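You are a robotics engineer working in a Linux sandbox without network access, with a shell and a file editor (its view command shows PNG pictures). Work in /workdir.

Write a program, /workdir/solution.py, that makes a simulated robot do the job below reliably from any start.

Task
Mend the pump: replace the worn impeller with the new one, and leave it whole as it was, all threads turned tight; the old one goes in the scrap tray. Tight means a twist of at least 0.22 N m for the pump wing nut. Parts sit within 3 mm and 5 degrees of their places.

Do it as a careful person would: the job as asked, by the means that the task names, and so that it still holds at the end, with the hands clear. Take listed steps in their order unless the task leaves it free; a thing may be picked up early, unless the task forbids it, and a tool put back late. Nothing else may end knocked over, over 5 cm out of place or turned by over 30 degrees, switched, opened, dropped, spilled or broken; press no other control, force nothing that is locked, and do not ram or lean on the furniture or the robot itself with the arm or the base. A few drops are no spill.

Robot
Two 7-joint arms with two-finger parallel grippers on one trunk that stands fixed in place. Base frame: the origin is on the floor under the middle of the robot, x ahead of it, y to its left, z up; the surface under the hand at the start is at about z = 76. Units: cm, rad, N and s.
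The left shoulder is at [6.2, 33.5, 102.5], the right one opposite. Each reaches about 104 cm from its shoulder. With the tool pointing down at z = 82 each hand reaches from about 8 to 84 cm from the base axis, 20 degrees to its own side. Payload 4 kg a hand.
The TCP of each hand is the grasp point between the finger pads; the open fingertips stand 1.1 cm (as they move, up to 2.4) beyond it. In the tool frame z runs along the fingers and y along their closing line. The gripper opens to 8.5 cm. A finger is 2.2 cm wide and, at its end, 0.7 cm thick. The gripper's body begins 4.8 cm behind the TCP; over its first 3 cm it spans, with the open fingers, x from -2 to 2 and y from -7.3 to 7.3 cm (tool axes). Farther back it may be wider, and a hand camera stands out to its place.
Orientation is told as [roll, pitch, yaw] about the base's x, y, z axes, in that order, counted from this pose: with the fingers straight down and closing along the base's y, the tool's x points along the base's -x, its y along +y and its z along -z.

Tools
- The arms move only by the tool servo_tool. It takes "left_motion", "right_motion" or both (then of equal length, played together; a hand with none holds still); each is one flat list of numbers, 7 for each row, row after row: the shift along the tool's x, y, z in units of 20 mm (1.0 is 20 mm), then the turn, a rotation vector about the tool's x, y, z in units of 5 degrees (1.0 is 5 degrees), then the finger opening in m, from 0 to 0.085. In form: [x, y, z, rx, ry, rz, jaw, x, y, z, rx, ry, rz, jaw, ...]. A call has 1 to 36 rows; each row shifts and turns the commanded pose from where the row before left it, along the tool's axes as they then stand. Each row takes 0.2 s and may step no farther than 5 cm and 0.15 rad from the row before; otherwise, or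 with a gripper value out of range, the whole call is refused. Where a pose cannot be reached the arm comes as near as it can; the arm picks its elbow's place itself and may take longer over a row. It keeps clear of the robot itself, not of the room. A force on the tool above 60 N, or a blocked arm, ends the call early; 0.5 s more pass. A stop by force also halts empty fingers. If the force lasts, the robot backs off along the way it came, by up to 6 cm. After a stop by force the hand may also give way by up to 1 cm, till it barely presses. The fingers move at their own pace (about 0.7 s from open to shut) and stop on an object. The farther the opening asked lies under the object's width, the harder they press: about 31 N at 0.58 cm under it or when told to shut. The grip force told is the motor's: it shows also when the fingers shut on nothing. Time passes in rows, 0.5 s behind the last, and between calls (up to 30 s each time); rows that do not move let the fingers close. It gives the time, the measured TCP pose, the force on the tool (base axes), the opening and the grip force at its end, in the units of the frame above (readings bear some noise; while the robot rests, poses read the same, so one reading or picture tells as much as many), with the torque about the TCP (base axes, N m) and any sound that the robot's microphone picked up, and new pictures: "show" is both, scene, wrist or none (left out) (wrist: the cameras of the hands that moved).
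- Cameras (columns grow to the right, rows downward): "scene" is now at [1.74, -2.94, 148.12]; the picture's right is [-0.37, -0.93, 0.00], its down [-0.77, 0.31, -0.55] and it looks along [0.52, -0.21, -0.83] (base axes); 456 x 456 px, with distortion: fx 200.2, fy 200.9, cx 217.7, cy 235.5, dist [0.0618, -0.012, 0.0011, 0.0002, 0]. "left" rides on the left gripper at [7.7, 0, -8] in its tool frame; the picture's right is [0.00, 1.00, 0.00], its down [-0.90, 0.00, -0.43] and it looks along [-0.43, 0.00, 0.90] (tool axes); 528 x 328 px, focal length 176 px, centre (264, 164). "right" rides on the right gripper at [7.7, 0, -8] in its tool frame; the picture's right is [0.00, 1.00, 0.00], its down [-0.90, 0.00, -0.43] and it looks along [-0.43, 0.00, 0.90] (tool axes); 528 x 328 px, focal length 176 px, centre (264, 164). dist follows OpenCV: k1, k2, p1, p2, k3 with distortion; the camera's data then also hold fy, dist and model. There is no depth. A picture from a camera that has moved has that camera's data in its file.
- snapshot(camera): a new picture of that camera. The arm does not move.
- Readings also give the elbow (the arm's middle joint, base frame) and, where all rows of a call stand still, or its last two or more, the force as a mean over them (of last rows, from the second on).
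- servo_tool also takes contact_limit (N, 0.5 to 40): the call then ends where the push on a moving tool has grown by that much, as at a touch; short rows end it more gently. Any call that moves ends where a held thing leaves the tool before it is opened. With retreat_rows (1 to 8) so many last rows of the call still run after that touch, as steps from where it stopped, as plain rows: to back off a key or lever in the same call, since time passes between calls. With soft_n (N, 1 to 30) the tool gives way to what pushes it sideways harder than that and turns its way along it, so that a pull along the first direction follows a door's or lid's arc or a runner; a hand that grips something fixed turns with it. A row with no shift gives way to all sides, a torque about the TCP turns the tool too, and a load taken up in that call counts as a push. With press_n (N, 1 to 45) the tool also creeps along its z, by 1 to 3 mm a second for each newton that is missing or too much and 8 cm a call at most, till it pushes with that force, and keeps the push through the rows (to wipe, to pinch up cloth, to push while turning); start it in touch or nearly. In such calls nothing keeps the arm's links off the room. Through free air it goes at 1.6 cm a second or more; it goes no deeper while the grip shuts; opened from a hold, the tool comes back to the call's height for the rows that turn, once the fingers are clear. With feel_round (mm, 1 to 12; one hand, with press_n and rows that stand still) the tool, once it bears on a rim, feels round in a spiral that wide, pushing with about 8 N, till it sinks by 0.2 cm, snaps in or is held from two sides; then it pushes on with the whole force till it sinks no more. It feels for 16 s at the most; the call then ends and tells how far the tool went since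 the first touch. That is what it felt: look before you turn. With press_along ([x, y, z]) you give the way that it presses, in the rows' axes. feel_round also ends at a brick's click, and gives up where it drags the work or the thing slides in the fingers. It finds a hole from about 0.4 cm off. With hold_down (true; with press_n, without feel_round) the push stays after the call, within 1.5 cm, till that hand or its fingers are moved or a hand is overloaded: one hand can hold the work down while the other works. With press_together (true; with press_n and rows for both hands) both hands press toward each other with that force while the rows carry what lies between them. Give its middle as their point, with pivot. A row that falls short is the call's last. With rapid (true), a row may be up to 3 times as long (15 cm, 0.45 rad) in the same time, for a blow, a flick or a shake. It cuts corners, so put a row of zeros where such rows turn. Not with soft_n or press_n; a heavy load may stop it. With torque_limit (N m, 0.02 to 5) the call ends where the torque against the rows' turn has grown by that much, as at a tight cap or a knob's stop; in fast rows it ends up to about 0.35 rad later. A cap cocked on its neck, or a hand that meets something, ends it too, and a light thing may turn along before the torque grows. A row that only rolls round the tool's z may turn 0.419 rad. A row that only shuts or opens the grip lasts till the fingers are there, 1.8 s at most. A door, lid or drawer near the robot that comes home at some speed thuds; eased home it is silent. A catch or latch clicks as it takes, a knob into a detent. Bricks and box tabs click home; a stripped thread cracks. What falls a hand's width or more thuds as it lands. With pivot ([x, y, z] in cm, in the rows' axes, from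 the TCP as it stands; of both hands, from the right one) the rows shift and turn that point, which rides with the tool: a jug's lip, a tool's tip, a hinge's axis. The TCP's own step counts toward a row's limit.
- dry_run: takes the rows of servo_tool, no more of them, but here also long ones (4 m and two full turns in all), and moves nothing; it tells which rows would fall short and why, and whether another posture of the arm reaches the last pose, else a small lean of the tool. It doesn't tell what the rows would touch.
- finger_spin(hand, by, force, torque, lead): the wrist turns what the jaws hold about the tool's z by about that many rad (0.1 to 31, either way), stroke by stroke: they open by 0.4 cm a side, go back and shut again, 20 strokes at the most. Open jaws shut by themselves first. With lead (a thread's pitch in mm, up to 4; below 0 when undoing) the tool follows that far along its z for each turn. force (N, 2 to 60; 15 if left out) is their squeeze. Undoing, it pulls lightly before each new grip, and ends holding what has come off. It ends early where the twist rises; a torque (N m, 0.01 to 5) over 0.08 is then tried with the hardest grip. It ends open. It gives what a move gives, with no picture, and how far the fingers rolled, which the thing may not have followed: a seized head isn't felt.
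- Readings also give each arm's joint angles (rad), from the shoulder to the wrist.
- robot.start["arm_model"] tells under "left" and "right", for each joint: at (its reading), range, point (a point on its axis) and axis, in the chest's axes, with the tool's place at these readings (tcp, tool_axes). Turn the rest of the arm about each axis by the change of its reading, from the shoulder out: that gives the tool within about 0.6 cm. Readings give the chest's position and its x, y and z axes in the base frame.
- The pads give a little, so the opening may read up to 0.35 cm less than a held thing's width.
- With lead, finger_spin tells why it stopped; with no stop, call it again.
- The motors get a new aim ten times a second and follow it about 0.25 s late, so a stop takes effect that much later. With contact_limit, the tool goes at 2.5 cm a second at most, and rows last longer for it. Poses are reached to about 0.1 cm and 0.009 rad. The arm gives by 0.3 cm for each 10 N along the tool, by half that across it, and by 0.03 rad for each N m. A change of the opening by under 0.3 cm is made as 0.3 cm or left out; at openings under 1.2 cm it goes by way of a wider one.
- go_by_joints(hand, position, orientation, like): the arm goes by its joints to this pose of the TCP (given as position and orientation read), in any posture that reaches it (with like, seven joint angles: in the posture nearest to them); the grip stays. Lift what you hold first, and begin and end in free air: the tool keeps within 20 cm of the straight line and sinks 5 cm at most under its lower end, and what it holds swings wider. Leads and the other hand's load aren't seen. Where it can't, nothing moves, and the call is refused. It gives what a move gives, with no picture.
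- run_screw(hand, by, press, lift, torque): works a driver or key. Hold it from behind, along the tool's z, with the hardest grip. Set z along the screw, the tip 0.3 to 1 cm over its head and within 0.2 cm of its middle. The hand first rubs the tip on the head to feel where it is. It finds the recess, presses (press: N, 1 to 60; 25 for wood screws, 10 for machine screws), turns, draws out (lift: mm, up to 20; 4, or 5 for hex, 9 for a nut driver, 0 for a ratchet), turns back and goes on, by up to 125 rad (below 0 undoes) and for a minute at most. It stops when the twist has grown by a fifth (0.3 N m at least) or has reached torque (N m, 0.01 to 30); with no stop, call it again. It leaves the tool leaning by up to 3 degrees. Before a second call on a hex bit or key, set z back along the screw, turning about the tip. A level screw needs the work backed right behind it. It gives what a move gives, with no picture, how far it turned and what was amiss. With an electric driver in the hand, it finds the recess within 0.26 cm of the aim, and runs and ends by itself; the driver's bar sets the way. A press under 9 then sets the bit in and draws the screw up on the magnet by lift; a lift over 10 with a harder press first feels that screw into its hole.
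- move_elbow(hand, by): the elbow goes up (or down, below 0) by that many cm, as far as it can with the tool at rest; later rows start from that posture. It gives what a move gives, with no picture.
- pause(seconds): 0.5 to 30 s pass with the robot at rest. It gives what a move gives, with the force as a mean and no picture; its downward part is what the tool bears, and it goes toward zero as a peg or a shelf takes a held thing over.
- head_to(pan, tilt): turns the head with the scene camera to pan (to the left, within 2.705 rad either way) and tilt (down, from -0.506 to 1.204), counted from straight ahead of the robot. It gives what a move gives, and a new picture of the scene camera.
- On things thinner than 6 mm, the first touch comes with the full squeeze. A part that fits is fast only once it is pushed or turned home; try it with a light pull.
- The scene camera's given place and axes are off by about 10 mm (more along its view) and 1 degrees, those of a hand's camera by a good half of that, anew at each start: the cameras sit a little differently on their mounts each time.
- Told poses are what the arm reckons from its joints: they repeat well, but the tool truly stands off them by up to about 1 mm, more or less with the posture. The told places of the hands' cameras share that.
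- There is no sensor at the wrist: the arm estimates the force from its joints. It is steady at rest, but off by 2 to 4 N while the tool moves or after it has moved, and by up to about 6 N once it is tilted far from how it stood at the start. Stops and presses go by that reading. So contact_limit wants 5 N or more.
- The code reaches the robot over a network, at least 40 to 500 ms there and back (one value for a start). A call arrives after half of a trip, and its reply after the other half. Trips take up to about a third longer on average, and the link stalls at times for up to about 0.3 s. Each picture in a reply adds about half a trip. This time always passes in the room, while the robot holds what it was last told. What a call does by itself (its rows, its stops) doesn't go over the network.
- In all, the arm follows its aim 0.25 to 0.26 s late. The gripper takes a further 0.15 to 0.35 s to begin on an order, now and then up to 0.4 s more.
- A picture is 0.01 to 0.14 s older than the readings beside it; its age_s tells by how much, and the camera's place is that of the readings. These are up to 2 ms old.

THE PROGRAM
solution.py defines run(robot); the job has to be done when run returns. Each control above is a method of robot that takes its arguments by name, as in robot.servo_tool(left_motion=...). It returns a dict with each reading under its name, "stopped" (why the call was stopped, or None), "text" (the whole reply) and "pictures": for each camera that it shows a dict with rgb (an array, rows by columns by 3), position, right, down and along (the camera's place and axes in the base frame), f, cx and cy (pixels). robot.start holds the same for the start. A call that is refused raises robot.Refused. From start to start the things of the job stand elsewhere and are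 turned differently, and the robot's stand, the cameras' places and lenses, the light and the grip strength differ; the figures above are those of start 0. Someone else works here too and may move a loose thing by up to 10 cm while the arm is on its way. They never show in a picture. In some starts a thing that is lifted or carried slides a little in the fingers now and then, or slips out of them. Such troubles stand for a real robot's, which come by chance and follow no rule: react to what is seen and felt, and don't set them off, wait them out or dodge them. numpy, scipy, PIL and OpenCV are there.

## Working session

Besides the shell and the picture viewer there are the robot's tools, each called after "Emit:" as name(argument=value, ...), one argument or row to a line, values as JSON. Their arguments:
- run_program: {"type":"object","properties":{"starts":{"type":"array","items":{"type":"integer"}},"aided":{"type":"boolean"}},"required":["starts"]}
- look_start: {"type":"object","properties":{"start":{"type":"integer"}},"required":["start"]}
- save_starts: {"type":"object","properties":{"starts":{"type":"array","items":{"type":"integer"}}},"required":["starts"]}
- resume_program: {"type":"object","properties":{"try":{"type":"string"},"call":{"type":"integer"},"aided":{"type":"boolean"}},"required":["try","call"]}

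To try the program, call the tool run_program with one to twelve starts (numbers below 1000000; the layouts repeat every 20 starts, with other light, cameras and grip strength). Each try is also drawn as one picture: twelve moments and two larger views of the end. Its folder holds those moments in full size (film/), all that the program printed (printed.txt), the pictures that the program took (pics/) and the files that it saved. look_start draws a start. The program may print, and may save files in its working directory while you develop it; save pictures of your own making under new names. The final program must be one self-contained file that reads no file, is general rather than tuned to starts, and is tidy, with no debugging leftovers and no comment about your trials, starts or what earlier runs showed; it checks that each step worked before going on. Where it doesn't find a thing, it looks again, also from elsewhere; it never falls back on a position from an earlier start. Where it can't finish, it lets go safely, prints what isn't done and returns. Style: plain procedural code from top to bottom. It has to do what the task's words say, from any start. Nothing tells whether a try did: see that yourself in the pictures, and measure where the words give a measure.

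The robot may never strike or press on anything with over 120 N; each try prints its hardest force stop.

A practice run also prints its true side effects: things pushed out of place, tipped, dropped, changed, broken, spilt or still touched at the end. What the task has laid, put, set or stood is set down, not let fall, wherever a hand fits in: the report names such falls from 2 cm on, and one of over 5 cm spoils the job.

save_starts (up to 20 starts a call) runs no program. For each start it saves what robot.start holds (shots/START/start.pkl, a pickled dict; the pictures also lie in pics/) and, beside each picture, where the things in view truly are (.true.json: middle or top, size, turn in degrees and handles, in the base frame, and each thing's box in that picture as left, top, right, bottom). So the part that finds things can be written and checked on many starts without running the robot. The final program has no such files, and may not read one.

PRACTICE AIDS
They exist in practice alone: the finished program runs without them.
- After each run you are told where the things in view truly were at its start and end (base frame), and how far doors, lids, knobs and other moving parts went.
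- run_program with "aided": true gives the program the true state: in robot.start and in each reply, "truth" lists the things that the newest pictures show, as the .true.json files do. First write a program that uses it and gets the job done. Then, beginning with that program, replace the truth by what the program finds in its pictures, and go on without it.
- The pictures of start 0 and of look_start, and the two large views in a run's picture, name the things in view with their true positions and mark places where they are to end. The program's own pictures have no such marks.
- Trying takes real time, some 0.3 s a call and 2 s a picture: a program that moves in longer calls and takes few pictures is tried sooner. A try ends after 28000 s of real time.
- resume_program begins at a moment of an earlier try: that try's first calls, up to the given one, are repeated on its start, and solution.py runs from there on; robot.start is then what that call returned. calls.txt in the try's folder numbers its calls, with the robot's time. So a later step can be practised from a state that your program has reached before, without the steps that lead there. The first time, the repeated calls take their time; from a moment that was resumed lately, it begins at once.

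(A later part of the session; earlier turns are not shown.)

Emit:
run_program(
  starts=[0,3,5,7,10,11,13,17],
  aided=true,
)

```text
start 0: the program ran to its end; ended at 1016 s after 370 calls; force stops 0; side effects: none; picture: runs/017_start0/film.png
truly, at the start (base frame, cm): new impeller middle [39.8, -21.4, 77.4], turned -78.0 degrees; strainer cover middle [53.0, -17.5, 90.8], turned -90.0 degrees; pump wing nut middle [53.0, -10.7, 90.9], turned -90.0 degrees; pump wing nut middle [53.0, -24.3, 90.9], turned -90.0 degrees; scrap tray top [49.2, -40.5, 76.4], turned 88.0 degrees; plant label middle [74.2, 12.0, 122.8], turned -87.0 degrees; labels drawer middle [75.6, 9.2, 123.9], slid to 0.0 (shut 0.0, open 11.2); pump leaflet middle [73.9, 1.8, 89.3], turned -91.0 degrees; seed tin middle [73.3, 21.0, 123.4], turned -87.0 degrees; zinnia drawer middle [75.6, 9.2, 130.1], slid to 0.0 (shut 0.0, open 11.2); sunflower drawer middle [75.6, 19.7, 123.9], slid to 0.0 (shut 0.0, open 11.2); spare sump pump middle [54.3, -17.5, 83.4], turned -90.0 degrees; dill drawer middle [75.6, 9.2, 136.3], slid to -0.0 (shut 0.0, open 11.2); seed tin middle [73.3, 21.0, 135.8], turned -91.0 degrees; can press ram middle [78.8, -25.0, 121.1], slid to -0.0 (shut 0.0, open 13.0); basil drawer middle [75.6, 19.7, 136.3], slid to -0.0 (shut 0.0, open 11.2)
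truly, at the end (base frame, cm): new impeller middle [53.1, -17.6, 88.7], turned 150.0 degrees; strainer cover middle [53.1, -17.6, 90.8], turned -89.0 degrees; pump wing nut middle [53.0, -10.8, 90.9], turned -48.0 degrees; pump wing nut middle [53.2, -24.4, 90.9], turned -48.0 degrees; worn impeller middle [49.2, -40.4, 77.8], turned -120.0 degrees; scrap tray top [49.2, -40.5, 76.4], turned 88.0 degrees; spare sump pump middle [54.4, -17.5, 83.4], turned -89.0 degrees; scrap tray middle [49.2, -40.5, 77.1], turned 88.0 degrees; can press ram middle [78.8, -25.0, 121.1], slid to -0.0 (shut 0.0, open 13.0); seed tin middle [73.3, 31.5, 123.4], turned -91.0 degrees; pump leaflet middle [73.9, 1.8, 89.3], turned -91.0 degrees; marigold drawer middle [75.6, 30.2, 123.9], slid to 0.0 (shut 0.0, open 11.2); oily rag middle [58.0, 43.9, 76.7], its own corners [[45.7, 55.1, 76.5], [45.9, 34.3, 76.3], [69.6, 32.0, 76.3], [70.2, 55.7, 76.5]], 85% lying open; seed tin middle [73.3, 21.0, 123.4], turned -87.0 degrees; seed tin middle [73.3, 21.0, 129.6], turned -88.0 degrees; sunflower drawer middle [75.6, 19.7, 123.9], slid to 0.0 (shut 0.0, open 11.2)
truly, parts that move: labels drawer slides from 0 (shut) to 112 (open) mm: 0 at the start, 0 to 0 on the way, 0 at the end; zinnia drawer slides from 0 (shut) to 112 (open) mm: 0 at the start, 0 to 0 on the way, 0 at the end; sunflower drawer slides from 0 (shut) to 112 (open) mm: 0 at the start, 0 to 0 on the way, 0 at the end; dill drawer slides from 0 (shut) to 112 (open) mm: -0 at the start, -0 to -0 on the way, -0 at the end; can press ram slides from 0 (shut) to 130 (open) mm: -0 at the start, -0 to -0 on the way, -0 at the end; basil drawer slides from 0 (shut) to 112 (open) mm: -0 at the start, -0 to -0 on the way, -0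 at the end; boot dryer timer dial turns from 0 (shut) to 120 (open) degrees: 0 at the start, 0 to 0 on the way, 0 at the end; marigold drawer slides from 0 (shut) to 112 (open) mm: 0 at the start, 0 to 0 on the way, 0 at the end
The pump is mended.

start 3: the program ran to its end; ended at 1097 s after 382 calls; force stops 0; side effects: none; picture: runs/017_start3/film.png
truly, at the start (base frame, cm): new impeller middle [47.1, -42.7, 77.4], turned 2.0 degrees; strainer cover middle [53.0, -17.5, 90.8], turned -90.0 degrees; pump wing nut middle [53.0, -10.7, 90.9], turned -90.0 degrees; pump wing nut middle [53.0, -24.3, 90.9], turned -90.0 degrees; scrap tray top [62.9, -36.2, 76.4], turned -66.0 degrees; plant label middle [74.2, 9.0, 122.8], turned -92.0 degrees; plant label middle [74.2, 12.0, 122.8], turned -87.0 degrees; labels drawer middle [75.6, 9.2, 123.9], slid to 0.0 (shut 0.0, open 11.2); spare sump pump middle [54.3, -17.5, 83.4], turned -90.0 degrees; zinnia drawer middle [75.6, 9.2, 130.1], slid to 0.0 (shut 0.0, open 11.2); can press ram middle [78.8, -25.0, 121.1], slid to -0.0 (shut 0.0, open 13.0); aster drawer middle [75.6, 19.7, 130.1], slid to -0.0 (shut 0.0, open 11.2); pump leaflet middle [74.1, 5.0, 89.3], turned -91.0 degrees; seed tin middle [73.3, 21.1, 135.8], turned -91.0 degrees; basil drawer middle [75.6, 19.7, 136.3], slid to -0.0 (shut 0.0, open 11.2)
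truly, at the end (base frame, cm): new impeller middle [53.1, -17.5, 88.7], turned 30.0 degrees; strainer cover middle [53.1, -17.4, 90.8], turned -90.0 degrees; pump wing nut middle [53.1, -10.7, 90.9], turned -59.0 degrees; pump wing nut middle [53.0, -24.3, 90.9], turned -64.0 degrees; worn impeller middle [62.6, -36.1, 77.8], turned -120.0 degrees; scrap tray top [62.9, -36.2, 76.4], turned -66.0 degrees; spare sump pump middle [54.3, -17.5, 83.4], turned -90.0 degrees; scrap tray middle [62.9, -36.2, 77.1], turned -66.0 degrees; can press ram middle [78.8, -25.0, 121.1], slid to -0.0 (shut 0.0, open 13.0); seed tin middle [73.3, 42.1, 123.4], turned -92.0 degrees; seed tin middle [73.3, 31.6, 123.4], turned -91.0 degrees; poppy drawer middle [75.6, 40.8, 123.9], slid to -0.0 (shut 0.0, open 11.2); seed tin middle [73.3, 31.6, 129.6], turned -92.0 degrees; marigold drawer middle [75.6, 30.3, 123.9], slid to 0.0 (shut 0.0, open 11.2); oily rag middle [58.0, 43.9, 76.7], its own corners [[45.7, 55.1, 76.5], [45.9, 34.3, 76.3], [69.6, 32.0, 76.3], [70.2, 55.7, 76.5]], 85% lying open; seed tin middle [73.3, 21.1, 123.4], turned -87.0 degrees
truly, parts that move: labels drawer slides from 0 (shut) to 112 (open) mm: 0 at the start, 0 to 0 on the way, 0 at the end; zinnia drawer slides from 0 (shut) to 112 (open) mm: 0 at the start, 0 to 0 on the way, 0 at the end; can press ram slides from 0 (shut) to 130 (open) mm: -0 at the start, -0 to -0 on the way, -0 at the end; aster drawer slides from 0 (shut) to 112 (open) mm: -0 at the start, -0 to -0 on the way, -0 at the end; basil drawer slides from 0 (shut) to 112 (open) mm: -0 at the start, -0 to -0 on the way, -0 at the end; poppy drawer slides from 0 (shut) to 112 (open) mm: -0 at the start, -0 to -0 on the way, -0 at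 the end; marigold drawer slides from 0 (shut) to 112 (open) mm: 0 at the start, 0 to 0 on the way, 0 at the end; onion drawer slides from 0 (shut) to 112 (open) mm: -0 at the start, -0 to -0 on the way, -0 at the end
The pump is mended.

start 5: the program ran to its end; ended at 1042 s after 385 calls; force stops 0; side effects: none; picture: runs/017_start5/film.png
truly, at the start (base frame, cm): new impeller middle [45.1, -37.5, 77.4], turned -118.0 degrees; strainer cover middle [53.0, -17.5, 90.8], turned -90.0 degrees; pump wing nut middle [53.0, -10.7, 90.9], turned -90.0 degrees; pump wing nut middle [53.0, -24.3, 90.9], turned -90.0 degrees; scrap tray top [71.9, -33.4, 76.4], turned -54.0 degrees; plant label middle [74.2, 9.0, 122.8], turned -92.0 degrees; plant label middle [74.2, 12.0, 122.8], turned -87.0 degrees; labels drawer middle [75.6, 9.2, 123.9], slid to 0.0 (shut 0.0, open 11.2); pump leaflet middle [73.7, 1.8, 89.3], turned -89.0 degrees; spare sump pump middle [54.3, -17.5, 83.4], turned -90.0 degrees; zinnia drawer middle [75.6, 9.2, 130.1], slid to 0.0 (shut 0.0, open 11.2); sunflower drawer middle [75.6, 19.7, 123.9], slid to 0.0 (shut 0.0, open 11.2); dill drawer middle [75.6, 9.2, 136.3], slid to -0.0 (shut 0.0, open 11.2); can press ram middle [78.8, -25.0, 121.1], slid to -0.0 (shut 0.0, open 13.0); seed tin middle [73.3, 21.0, 135.8], turned -91.0 degrees; basil drawer middle [75.6, 19.7, 136.3], slid to -0.0 (shut 0.0, open 11.2)
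truly, at the end (base frame, cm): new impeller middle [52.9, -17.6, 88.7], turned -90.0 degrees; strainer cover middle [52.9, -17.6, 90.8], turned -90.0 degrees; pump wing nut middle [52.9, -10.8, 90.9], turned -58.0 degrees; pump wing nut middle [53.0, -24.4, 90.9], turned -58.0 degrees; worn impeller middle [71.4, -33.4, 77.8], turned 57.0 degrees; scrap tray top [71.9, -33.4, 76.4], turned -54.0 degrees; spare sump pump middle [54.2, -17.6, 83.4], turned -90.0 degrees; can press ram middle [78.8, -25.0, 121.1], slid to -0.0 (shut 0.0, open 13.0); scrap tray middle [71.9, -33.4, 77.1], turned -54.0 degrees; seed tin middle [73.3, 31.5, 123.4], turned -91.0 degrees; pump leaflet middle [73.7, 1.8, 89.3], turned -89.0 degrees; marigold drawer middle [75.6, 30.2, 123.9], slid to 0.0 (shut 0.0, open 11.2); oily rag middle [58.0, 43.9, 76.7], its own corners [[45.7, 55.1, 76.5], [45.9, 34.3, 76.3], [69.6, 32.0, 76.3], [70.2, 55.7, 76.5]], 85% lying open; seed tin middle [73.3, 21.0, 123.4], turned -87.0 degrees; seed tin middle [73.3, 21.0, 129.6], turned -88.0 degrees; sunflower drawer middle [75.6, 19.7, 123.9], slid to 0.0 (shut 0.0, open 11.2)
truly, parts that move: labels drawer slides from 0 (shut) to 112 (open) mm: 0 at the start, 0 to 0 on the way, 0 at the end; zinnia drawer slides from 0 (shut) to 112 (open) mm: 0 at the start, 0 to 0 on the way, 0 at the end; sunflower drawer slides from 0 (shut) to 112 (open) mm: 0 at the start, 0 to 0 on the way, 0 at the end; dill drawer slides from 0 (shut) to 112 (open) mm: -0 at the start, -0 to -0 on the way, -0 at the end; can press ram slides from 0 (shut) to 130 (open) mm: -0 at the start, -0 to -0 on the way, -0 at the end; basil drawer slides from 0 (shut) to 112 (open) mm: -0 at the start, -0 to -0 on the way, -0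 at the end; boot dryer timer dial turns from 0 (shut) to 120 (open) degrees: 0 at the start, 0 to 0 on the way, 0 at the end; marigold drawer slides from 0 (shut) to 112 (open) mm: 0 at the start, 0 to 0 on the way, 0 at the end
The pump is mended.

start 7: the program ran to its end; ended at 1061 s after 432 calls; force stops 0; side effects: none; picture: runs/017_start7/film.png
truly, at the start (base frame, cm): new impeller middle [47.0, -2.9, 77.4], turned 24.0 degrees; strainer cover middle [53.0, -17.5, 90.8], turned -90.0 degrees; pump wing nut middle [53.0, -10.7, 90.9], turned -90.0 degrees; pump wing nut middle [53.0, -24.3, 90.9], turned -90.0 degrees; scrap tray top [55.0, -39.2, 76.4], turned -115.0 degrees; labels drawer middle [75.6, 9.2, 123.9], slid to 0.0 (shut 0.0, open 11.2); seed tin middle [73.3, 21.0, 123.4], turned -87.0 degrees; zinnia drawer middle [75.6, 9.2, 130.1], slid to 0.0 (shut 0.0, open 11.2); sunflower drawer middle [75.6, 19.7, 123.9], slid to 0.0 (shut 0.0, open 11.2); can press ram middle [78.8, -25.0, 121.1], slid to -0.0 (shut 0.0, open 13.0); spare sump pump middle [54.3, -17.5, 83.4], turned -90.0 degrees
truly, at the end (base frame, cm): new impeller middle [53.0, -17.5, 88.7], turned 30.0 degrees; strainer cover middle [53.0, -17.4, 90.8], turned -90.0 degrees; pump wing nut middle [53.1, -10.7, 90.9], turned -175.0 degrees; pump wing nut middle [53.0, -24.3, 90.9], turned -53.0 degrees; worn impeller middle [55.1, -39.2, 77.8], turned -120.0 degrees; scrap tray top [55.0, -39.2, 76.4], turned -115.0 degrees; spare sump pump middle [54.3, -17.5, 83.4], turned -90.0 degrees; scrap tray middle [55.0, -39.2, 77.1], turned -115.0 degrees; can press ram middle [78.8, -25.0, 121.1], slid to -0.0 (shut 0.0, open 13.0); marigold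 drawer middle [75.6, 30.2, 123.9], slid to 0.0 (shut 0.0, open 11.2); oily rag middle [58.0, 43.9, 76.7], its own corners [[45.7, 55.1, 76.5], [45.9, 34.3, 76.3], [69.6, 32.0, 76.3], [70.2, 55.7, 76.5]], 85% lying open; seed tin middle [73.3, 21.0, 123.4], turned -87.0 degrees; pump leaflet middle [73.7, 5.2, 89.3], turned -88.0 degrees; seed tin middle [73.3, 21.0, 129.6], turned -88.0 degrees; sunflower drawer middle [75.6, 19.7, 123.9], slid to 0.0 (shut 0.0, open 11.2); plant label middle [74.2, 9.0, 122.8], turned -92.0 degrees
truly, parts that move: labels drawer slides from 0 (shut) to 112 (open) mm: 0 at the start, 0 to 0 on the way, 0 at the end; zinnia drawer slides from 0 (shut) to 112 (open) mm: 0 at the start, 0 to 0 on the way, 0 at the end; sunflower drawer slides from 0 (shut) to 112 (open) mm: 0 at the start, 0 to 0 on the way, 0 at the end; can press ram slides from 0 (shut) to 130 (open) mm: -0 at the start, -0 to -0 on the way, -0 at the end; marigold drawer slides from 0 (shut) to 112 (open) mm: 0 at the start, 0 to 0 on the way, 0 at the end; boot dryer timer dial turns from 0 (shut) to 120 (open) degrees: 0 at the start, 0 to 0 on the way, 0 at the end
The pump is mended.

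start 10: the program ran to its end; ended at 602 s after 220 calls; force stops 0; side effects: none; picture: runs/017_start10/film.png
truly, at the start (base frame, cm): new impeller middle [51.5, -32.9, 77.4], turned 72.0 degrees; strainer cover middle [53.0, -17.5, 90.8], turned -90.0 degrees; pump wing nut middle [53.0, -10.7, 90.9], turned -90.0 degrees; pump wing nut middle [53.0, -24.3, 90.9], turned -90.0 degrees; scrap tray top [69.7, -30.9, 76.4], turned -99.0 degrees; plant label middle [74.2, 12.0, 122.8], turned -87.0 degrees; labels drawer middle [75.6, 9.2, 123.9], slid to 0.0 (shut 0.0, open 11.2); seed tin middle [73.3, 10.5, 129.6], turned -90.0 degrees; zinnia drawer middle [75.6, 9.2, 130.1], slid to 0.0 (shut 0.0, open 11.2); seed tin middle [73.3, 21.0, 123.4], turned -87.0 degrees; sunflower drawer middle [75.6, 19.7, 123.9], slid to 0.0 (shut 0.0, open 11.2); dill drawer middle [75.6, 9.2, 136.3], slid to -0.0 (shut 0.0, open 11.2); spare sump pump middle [54.3, -17.5, 83.4], turned -90.0 degrees; aster drawer middle [75.6, 19.7, 130.1], slid to -0.0 (shut 0.0, open 11.2); pump leaflet middle [73.6, 6.5, 89.3], turned -90.0 degrees; can press ram middle [78.8, -25.0, 121.1], slid to -0.0 (shut 0.0, open 13.0)
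truly, at the end (base frame, cm): new impeller middle [51.5, -32.9, 77.4], turned 72.0 degrees; strainer cover middle [53.1, -17.5, 90.8], turned -91.0 degrees; pump wing nut middle [51.9, -2.2, 76.7], turned -154.0 degrees; pump wing nut middle [50.8, -1.3, 76.9], turned 168.0 degrees; worn impeller middle [53.1, -17.5, 88.7], turned -91.0 degrees; scrap tray top [69.7, -30.9, 76.4], turned -99.0 degrees; spare sump pump middle [54.4, -17.5, 83.4], turned -91.0 degrees; can press ram middle [78.8, -25.0, 121.1], slid to -0.0 (shut 0.0, open 13.0); scrap tray middle [69.7, -30.9, 77.1], turned -99.0 degrees; seed tin middle [73.3, 42.0, 123.4], turned -92.0 degrees; seed tin middle [73.3, 31.5, 123.4], turned -91.0 degrees; poppy drawer middle [75.6, 40.7, 123.9], slid to -0.0 (shut 0.0, open 11.2); seed tin middle [73.3, 31.5, 129.6], turned -92.0 degrees; marigold drawer middle [75.6, 30.2, 123.9], slid to 0.0 (shut 0.0, open 11.2); oily rag middle [58.0, 43.9, 76.7], its own corners [[45.7, 55.1, 76.5], [45.9, 34.3, 76.3], [69.6, 32.0, 76.3], [70.2, 55.7, 76.5]], 85% lying open; seed tin middle [73.3, 21.0, 123.4], turned -87.0 degrees
truly, parts that move: labels drawer slides from 0 (shut) to 112 (open) mm: 0 at the start, 0 to 0 on the way, 0 at the end; zinnia drawer slides from 0 (shut) to 112 (open) mm: 0 at the start, 0 to 0 on the way, 0 at the end; sunflower drawer slides from 0 (shut) to 112 (open) mm: 0 at the start, 0 to 0 on the way, 0 at the end; dill drawer slides from 0 (shut) to 112 (open) mm: -0 at the start, -0 to -0 on the way, -0 at the end; aster drawer slides from 0 (shut) to 112 (open) mm: -0 at the start, -0 to -0 on the way, -0 at the end; can press ram slides from 0 (shut) to 130 (open) mm: -0 at the start, -0 to -0 on the way, -0 at the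 end; marigold drawer slides from 0 (shut) to 112 (open) mm: 0 at the start, 0 to 0 on the way, 0 at the end; poppy drawer slides from 0 (shut) to 112 (open) mm: -0 at the start, -0 to -0 on the way, -0 at the end
Stopped: a step failed again and again. Not done: take off nut, take off cover, scrap worn impeller, put in new impeller, put on cover, put on nut, put on nut

start 11: the program ran to its end; ended at 467 s after 208 calls; force stops 0; side effects: none; picture: runs/017_start11/film.png
truly, at the start (base frame, cm): new impeller middle [39.6, -21.7, 77.4], turned -60.0 degrees; strainer cover middle [53.0, -17.5, 90.8], turned -90.0 degrees; pump wing nut middle [53.0, -10.7, 90.9], turned -90.0 degrees; pump wing nut middle [53.0, -24.3, 90.9], turned -90.0 degrees; scrap tray top [73.3, -27.8, 76.4], turned -90.0 degrees; spare sump pump middle [54.3, -17.5, 83.4], turned -90.0 degrees; labels drawer middle [75.6, 9.2, 123.9], slid to 0.0 (shut 0.0, open 11.2); pump leaflet middle [73.6, 6.5, 89.3], turned -90.0 degrees; zinnia drawer middle [75.6, 9.2, 130.1], slid to 0.0 (shut 0.0, open 11.2); sunflower drawer middle [75.6, 19.7, 123.9], slid to 0.0 (shut 0.0, open 11.2); can press ram middle [78.8, -25.0, 121.1], slid to -0.0 (shut 0.0, open 13.0); seed tin middle [73.3, 10.6, 135.8], turned -87.0 degrees; seed tin middle [73.3, 21.1, 129.6], turned -88.0 degrees; dill drawer middle [75.6, 9.2, 136.3], slid to -0.0 (shut 0.0, open 11.2); aster drawer middle [75.6, 19.7, 130.1], slid to -0.0 (shut 0.0, open 11.2); seed tin middle [73.3, 21.1, 135.8], turned -91.0 degrees
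truly, at the end (base frame, cm): new impeller middle [39.6, -21.7, 77.4], turned -60.0 degrees; strainer cover middle [53.0, -17.5, 90.8], turned -90.0 degrees; pump wing nut middle [53.0, -10.7, 90.9], turned -90.0 degrees; pump wing nut middle [53.6, -21.3, 90.9], turned -128.0 degrees; worn impeller middle [53.0, -17.5, 88.7], turned -90.0 degrees; scrap tray top [73.3, -27.8, 76.4], turned -90.0 degrees; spare sump pump middle [54.3, -17.5, 83.4], turned -90.0 degrees; can press ram middle [78.8, -25.0, 121.1], slid to -0.0 (shut 0.0, open 13.0); seed tin middle [73.3, 42.1, 123.4], turned -92.0 degrees; scrap tray middle [73.3, -27.8, 77.1], turned -90.0 degrees; seed tin middle [73.3, 31.6, 123.4], turned -91.0 degrees; poppy drawer middle [75.6, 40.8, 123.9], slid to -0.0 (shut 0.0, open 11.2); seed tin middle [73.3, 31.6, 129.6], turned -92.0 degrees; marigold drawer middle [75.6, 30.3, 123.9], slid to 0.0 (shut 0.0, open 11.2); oily rag middle [58.0, 43.9, 76.7], its own corners [[45.7, 55.1, 76.5], [45.9, 34.3, 76.3], [69.6, 32.0, 76.3], [70.2, 55.7, 76.5]], 85% lying open; seed tin middle [73.3, 21.1, 123.4], turned -87.0 degrees
truly, parts that move: labels drawer slides from 0 (shut) to 112 (open) mm: 0 at the start, 0 to 0 on the way, 0 at the end; zinnia drawer slides from 0 (shut) to 112 (open) mm: 0 at the start, 0 to 0 on the way, 0 at the end; sunflower drawer slides from 0 (shut) to 112 (open) mm: 0 at the start, 0 to 0 on the way, 0 at the end; can press ram slides from 0 (shut) to 130 (open) mm: -0 at the start, -0 to -0 on the way, -0 at the end; dill drawer slides from 0 (shut) to 112 (open) mm: -0 at the start, -0 to -0 on the way, -0 at the end; aster drawer slides from 0 (shut) to 112 (open) mm: -0 at the start, -0 to -0 on the way, -0 at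 the end; poppy drawer slides from 0 (shut) to 112 (open) mm: -0 at the start, -0 to -0 on the way, -0 at the end; marigold drawer slides from 0 (shut) to 112 (open) mm: 0 at the start, 0 to 0 on the way, 0 at the end
Stopped: a step failed again and again. Not done: take off nut, take off nut, take off cover, scrap worn impeller, put in new impeller, put on cover, put on nut, put on nut

start 13: the program ran to its end; ended at 1103 s after 430 calls; force stops 0; side effects: none; picture: runs/017_start13/film.png
truly, at the start (base frame, cm): new impeller middle [42.1, -39.5, 77.4], turned 138.0 degrees; strainer cover middle [53.0, -17.5, 90.8], turned -90.0 degrees; pump wing nut middle [53.0, -10.7, 90.9], turned -90.0 degrees; pump wing nut middle [53.0, -24.3, 90.9], turned -90.0 degrees; scrap tray top [71.2, -28.9, 76.4], turned -69.0 degrees; spare sump pump middle [54.3, -17.5, 83.4], turned -90.0 degrees; pump leaflet middle [73.7, 3.6, 89.3], turned -91.0 degrees; zinnia drawer middle [75.6, 9.2, 130.1], slid to 0.0 (shut 0.0, open 11.2); can press ram middle [78.8, -25.0, 121.1], slid to -0.0 (shut 0.0, open 13.0); seed tin middle [73.3, 21.0, 123.4], turned -87.0 degrees; sunflower drawer middle [75.6, 19.7, 123.9], slid to 0.0 (shut 0.0, open 11.2); seed tin middle [73.3, 10.5, 135.8], turned -87.0 degrees; dill drawer middle [75.6, 9.2, 136.3], slid to -0.0 (shut 0.0, open 11.2); seed tin middle [73.3, 21.0, 129.6], turned -88.0 degrees; aster drawer middle [75.6, 19.7, 130.1], slid to -0.0 (shut 0.0, open 11.2); seed tin middle [73.3, 21.0, 135.8], turned -91.0 degrees
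truly, at the end (base frame, cm): new impeller middle [53.0, -17.5, 88.7], turned 150.0 degrees; strainer cover middle [53.0, -17.6, 90.8], turned -90.0 degrees; pump wing nut middle [53.0, -10.7, 90.9], turned -79.0 degrees; pump wing nut middle [53.0, -24.3, 90.9], turned 113.0 degrees; worn impeller middle [71.0, -28.8, 77.8], turned 56.0 degrees; scrap tray top [71.2, -28.9, 76.4], turned -69.0 degrees; spare sump pump middle [54.3, -17.5, 83.4], turned -90.0 degrees; can press ram middle [78.8, -25.0, 121.1], slid to -0.0 (shut 0.0, open 13.0); scrap tray middle [71.2, -28.9, 77.1], turned -69.0 degrees; seed tin middle [73.3, 31.5, 123.4], turned -91.0 degrees; seed tin middle [73.3, 31.5, 129.6], turned -92.0 degrees; marigold drawer middle [75.6, 30.2, 123.9], slid to 0.0 (shut 0.0, open 11.2); oily rag middle [58.0, 43.9, 76.7], its own corners [[45.7, 55.1, 76.5], [45.9, 34.3, 76.3], [69.6, 32.0, 76.3], [70.2, 55.7, 76.5]], 85% lying open; pump leaflet middle [74.4, 3.5, 89.3], turned -90.0 degrees; seed tin middle [73.3, 21.0, 123.4], turned -87.0 degrees; onion drawer middle [75.6, 30.2, 130.1], slid to -0.0 (shut 0.0, open 11.2)
truly, parts that move: zinnia drawer slides from 0 (shut) to 112 (open) mm: 0 at the start, 0 to 0 on the way, 0 at the end; can press ram slides from 0 (shut) to 130 (open) mm: -0 at the start, -0 to -0 on the way, -0 at the end; sunflower drawer slides from 0 (shut) to 112 (open) mm: 0 at the start, 0 to 0 on the way, 0 at the end; dill drawer slides from 0 (shut) to 112 (open) mm: -0 at the start, -0 to -0 on the way, -0 at the end; aster drawer slides from 0 (shut) to 112 (open) mm: -0 at the start, -0 to -0 on the way, -0 at the end; marigold drawer slides from 0 (shut) to 112 (open) mm: 0 at the start, 0 to 0 on the way, 0 at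 the end; onion drawer slides from 0 (shut) to 112 (open) mm: -0 at the start, -0 to -0 on the way, -0 at the end; boot dryer timer dial turns from 0 (shut) to 120 (open) degrees: 0 at the start, 0 to 0 on the way, 0 at the end
The pump is mended.

start 17: the program ran to its end; ended at 1021 s after 413 calls; force stops 0; side effects: none; picture: runs/017_start17/film.png
truly, at the start (base frame, cm): new impeller middle [39.7, -41.7, 77.4], turned -166.0 degrees; strainer cover middle [53.0, -22.5, 90.8], turned -90.0 degrees; pump wing nut middle [53.0, -15.7, 90.9], turned -90.0 degrees; pump wing nut middle [53.0, -29.3, 90.9], turned -90.0 degrees; scrap tray top [54.1, -41.0, 76.4], turned -72.0 degrees; plant label middle [74.2, 4.0, 122.8], turned -92.0 degrees; plant label middle [74.2, 7.0, 122.8], turned -87.0 degrees; labels drawer middle [75.6, 4.2, 123.9], slid to 0.0 (shut 0.0, open 11.2); pump leaflet middle [74.1, -0.8, 89.3], turned -90.0 degrees; zinnia drawer middle [75.6, 4.2, 130.1], slid to 0.0 (shut 0.0, open 11.2); spare sump pump middle [54.3, -22.5, 83.4], turned -90.0 degrees; dill drawer middle [75.6, 4.2, 136.3], slid to -0.0 (shut 0.0, open 11.2); scrap tray middle [54.1, -41.0, 77.1], turned -72.0 degrees; can press ram middle [78.8, -30.0, 121.1], slid to -0.0 (shut 0.0, open 13.0)
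truly, at the end (base frame, cm): new impeller middle [53.0, -22.6, 88.7], turned -151.0 degrees; strainer cover middle [53.0, -22.6, 90.8], turned -90.0 degrees; pump wing nut middle [53.0, -15.7, 90.9], turned -58.0 degrees; pump wing nut middle [53.0, -29.3, 90.9], turned -69.0 degrees; worn impeller middle [54.5, -41.1, 77.8], turned -120.0 degrees; scrap tray top [54.1, -41.0, 76.4], turned -72.0 degrees; spare sump pump middle [54.3, -22.5, 83.4], turned -90.0 degrees; scrap tray middle [54.1, -41.0, 77.1], turned -72.0 degrees; can press ram middle [78.8, -30.0, 121.1], slid to -0.0 (shut 0.0, open 13.0); oily rag middle [58.0, 38.9, 76.7], its own corners [[45.7, 50.1, 76.5], [45.9, 29.3, 76.3], [69.6, 27.0, 76.3], [70.2, 50.7, 76.5]], 85% lying open; pump leaflet middle [74.1, -0.8, 89.3], turned -90.0 degrees; seed tin middle [73.3, 16.0, 123.4], turned -87.0 degrees; plant label middle [74.2, 4.0, 122.8], turned -92.0 degrees
truly, parts that move: labels drawer slides from 0 (shut) to 112 (open) mm: 0 at the start, 0 to 0 on the way, 0 at the end; zinnia drawer slides from 0 (shut) to 112 (open) mm: 0 at the start, 0 to 0 on the way, 0 at the end; dill drawer slides from 0 (shut) to 112 (open) mm: -0 at the start, -0 to -0 on the way, -0 at the end; can press ram slides from 0 (shut) to 130 (open) mm: -0 at the start, -0 to -0 on the way, -0 at the end; boot dryer timer dial turns from 0 (shut) to 120 (open) degrees: 0 at the start, 0 to 0 on the way, 0 at the end
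The pump is mended.
```

```bash
cd /workdir; for s in 0 3 5 7 10 11 13 17; do echo "== $s"; grep -E 'MISHAP|seat |start |open |brass|free after|Traceback' runs/017_start$s/log.txt | cut -c1-140 | head -40 | awk '{printf "%s | ", $0} END{print ""}' | tr -s ' ' | cut -c1-1500; done
```

```text
== 0
69 brass 90.919876 | 181 free after 12 | 215 brass 91.19743 | 333 free after 12 | 504 seat new impeller 0 0.09 | 556 seat cover 0 0.03 | 575 brass -2.2803068 | 622 start 0 0.03 [ 0.07 -0. 2.56] | 772 open 10 0.21 -0.04 | 782 open 11 0.3 -0.07 | 790 brass 88.320786 | 806 brass -3.1743302 | 853 start 0 -0.05 [ 0.04 -0. 2.53] | 1006 open 11 0.3 -0.13 | 1009 brass 90.64552 | 
== 3
76 brass 97.212685 | 197 free after 12 | 231 brass 97.29682 | 355 free after 12 | 541 seat new impeller 0 0.02 | 600 seat cover 0 0.01 | 621 brass 4.3925323 | 671 start 0 -0.0 [0.02 0. 2.59] | 837 open 11 0.6 0.2 | 846 brass 93.7632 | 862 brass 3.2986765 | 911 start 0 0.04 [0.1 0. 2.59] | 1086 open 11 0.58 0.09 | 1090 brass 94.82597 | 
== 5
63 brass 90.243195 | 176 free after 12 | 211 brass 91.59447 | 328 free after 12 | 503 seat new impeller 0 0.14 | 531 MISHAP put_on_cover the cover is not where it was seen [50.45, 10.85, 82.89] 6.93 | 584 seat cover 0 0.03 | 603 brass 0.6373647 | 652 start 0 -0.05 [-0.02 -0. 2.61] | 804 open 11 0.46 0.11 | 812 brass 89.21608 | 827 brass -0.5082843 | 875 start 0 -0.01 [ 0.06 -0. 2.64] | 1032 open 11 0.54 0.15 | 1036 brass 89.907745 | 
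== 7
67 brass 98.26146 | 174 free after 12 | 180 MISHAP take_off_nut stopped in row 16 (right hand): the held thing left the tool; the comm [56.47, -1.81, 96.84] 0.0 | 194 brass 7.986618 | 247 brass 99.53941 | 362 free after 12 | 513 seat new impeller 0 0.02 | 556 seat new impeller 0 0.05 | 608 seat cover 0 0.03 | 625 brass 7.6435976 | 667 start 0 -0.25 [ 0.08 -0. 2.58] | 811 open 11 0.34 -0.13 | 819 brass 94.99493 | 834 brass 7.762228 | 873 start 0 0.24 [ 0.16 -0. 2.63] | 897 start 1 0.22 [ 0.18 -0. 2.63] | 1050 open 11 0.43 -0.13 | 1055 brass 98.48285 | 
== 10
65 brass 90.88904 | 175 free after 12 | 185 MISHAP take_off_nut stopped in row 24 (right hand): the held thing left the tool; the comm [50.92, -1.49, 85.29] 0.0 | 203 brass 4.78666 | 260 brass 89.27548 | 380 MISHAP take_off_nut stopped in row 5 (right hand): the held thing left the tool; the comma [53.07, -10.67, 93.17] 0.0 | 393 brass 3.9353557 | 407 MISHAP take_off_nut the second wing nut is not where it was seen [44.23, -14.4, 96.02] 4.99 | 414 brass 4.156037 | 426 MISHAP take_off_nut the second wing nut is not where it was seen [47.25, -14.8, 96.62] 2.99 | 431 brass 3.8239198 | 447 MISHAP take_off_nut the second wing nut is not where it was seen [46.15, -14.35, 98.14] 4.99 | 454 brass 2.5885568 | 479 MISHAP take_off_nut the second wing nut is not where it was seen [65.59, -9.11, 84.06] 5.08 | 489 brass 5.058361 | 500 MISHAP take_off_nut the second wing nut is not where it was seen [49.33, -21.03, 98.69] 2.99 | 506 brass 4.6031456 | 521 MISHAP take_off_nut the second wing nut is not where it was seen [44.43, -14.05, 95.97] 4.99 | 531 brass 3.9359012 | 544 MISHAP take_off_nut the second wing nut is not where it was seen [48.2, -23.42, 96.47] 4.99 | 557 brass 4.1646247 | 572 MISHAP take_off_nut the second wing nut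 is not where it was seen [46.22, -13.99, 98.13] 4.99 | 579 brass 4.145708 | 592 MISHAP take_off_nut the second wing nut is not where it was seen [48.14, -23.33, 96.35] 4.99 | 
== 11
62 brass 87.37414 | 175 MISHAP take_off_nut stopped in row 5 (right hand): the held thing left the tool; the comma [52.98, -24.38, 93.18] 0.0 | 190 brass 0.19619815 | 208 MISHAP take_off_nut the first wing nut is not where it was seen [55.71, -22.66, 95.95] 5.04 | 226 brass 0.94844055 | 240 MISHAP take_off_nut the first wing nut is not where it was seen [53.41, -21.47, 94.43] 3.04 | 253 brass -0.043293588 | 267 MISHAP take_off_nut the first wing nut is not where it was seen [44.08, -14.57, 95.99] 5.04 | 281 brass 0.21940231 | 322 MISHAP take_off_nut the first wing nut is not where it was seen [53.51, -21.35, 94.4] 3.04 | 334 brass 0.25303182 | 350 MISHAP take_off_nut the first wing nut is not where it was seen [53.47, -21.41, 94.43] 3.04 | 362 brass 0.06959539 | 377 MISHAP take_off_nut the first wing nut is not where it was seen [44.17, -14.59, 96.03] 5.04 | 391 brass 0.22749953 | 406 MISHAP take_off_nut the first wing nut is not where it was seen [53.48, -21.39, 94.43] 3.04 | 418 brass -0.4236248 | 433 MISHAP take_off_nut the first wing nut is not where it was seen [44.3, -14.36, 95.93] 5.04 | 446 brass 0.4495377 | 461 MISHAP take_off_nut the first wing nut is not where it was seen [53.52, -21.46, 94.43] 3.04 | 
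== 13
65 brass 90.269356 | 181 free after 13 | 212 brass 95.95914 | 322 free after 12 | 487 seat new impeller 0 -0.0 | 520 MISHAP put_on_cover stopped in row 5 (right hand): the held thing left the tool; the comma [49.96, 10.64, 83.12] 4.16 | 596 MISHAP put_on_cover the cover is not where it was seen [67.96, 3.64, 87.23] 7.07 | 664 seat cover 0 0.02 | 681 brass 3.9455423 | 723 start 0 0.07 [ 0.05 -0.01 2.59] | 877 open 11 0.81 0.13 | 884 brass 93.09368 | 899 brass 3.07918 | 940 start 0 -0.02 [-0.07 -0. 2.56] | 1082 open 10 0.39 0.17 | 1093 open 11 0.64 0.09 | 1097 brass 92.510414 | 
== 17
62 brass 87.380936 | 170 free after 12 | 177 MISHAP take_off_nut stopped in row 6 (right hand): the held thing left the tool; the comma [51.01, -6.44, 94.29] 0.0 | 194 brass -3.813853 | 246 brass 86.527695 | 358 free after 12 | 516 seat new impeller 0 0.13 | 554 MISHAP put_on_cover stopped in row 7 (right hand): the held thing left the tool; the comma [49.41, -1.42, 97.75] 0.0 | 602 seat cover 0 0.09 | 619 brass -4.109794 | 663 start 0 0.02 [ 0.13 -0. 2.55] | 805 open 11 0.5 -0.03 | 813 brass 83.477974 | 827 brass -3.958366 | 868 start 0 0.03 [ 0.09 -0. 2.56] | 1012 open 11 0.44 0.02 | 1015 brass 85.260864 | 
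```

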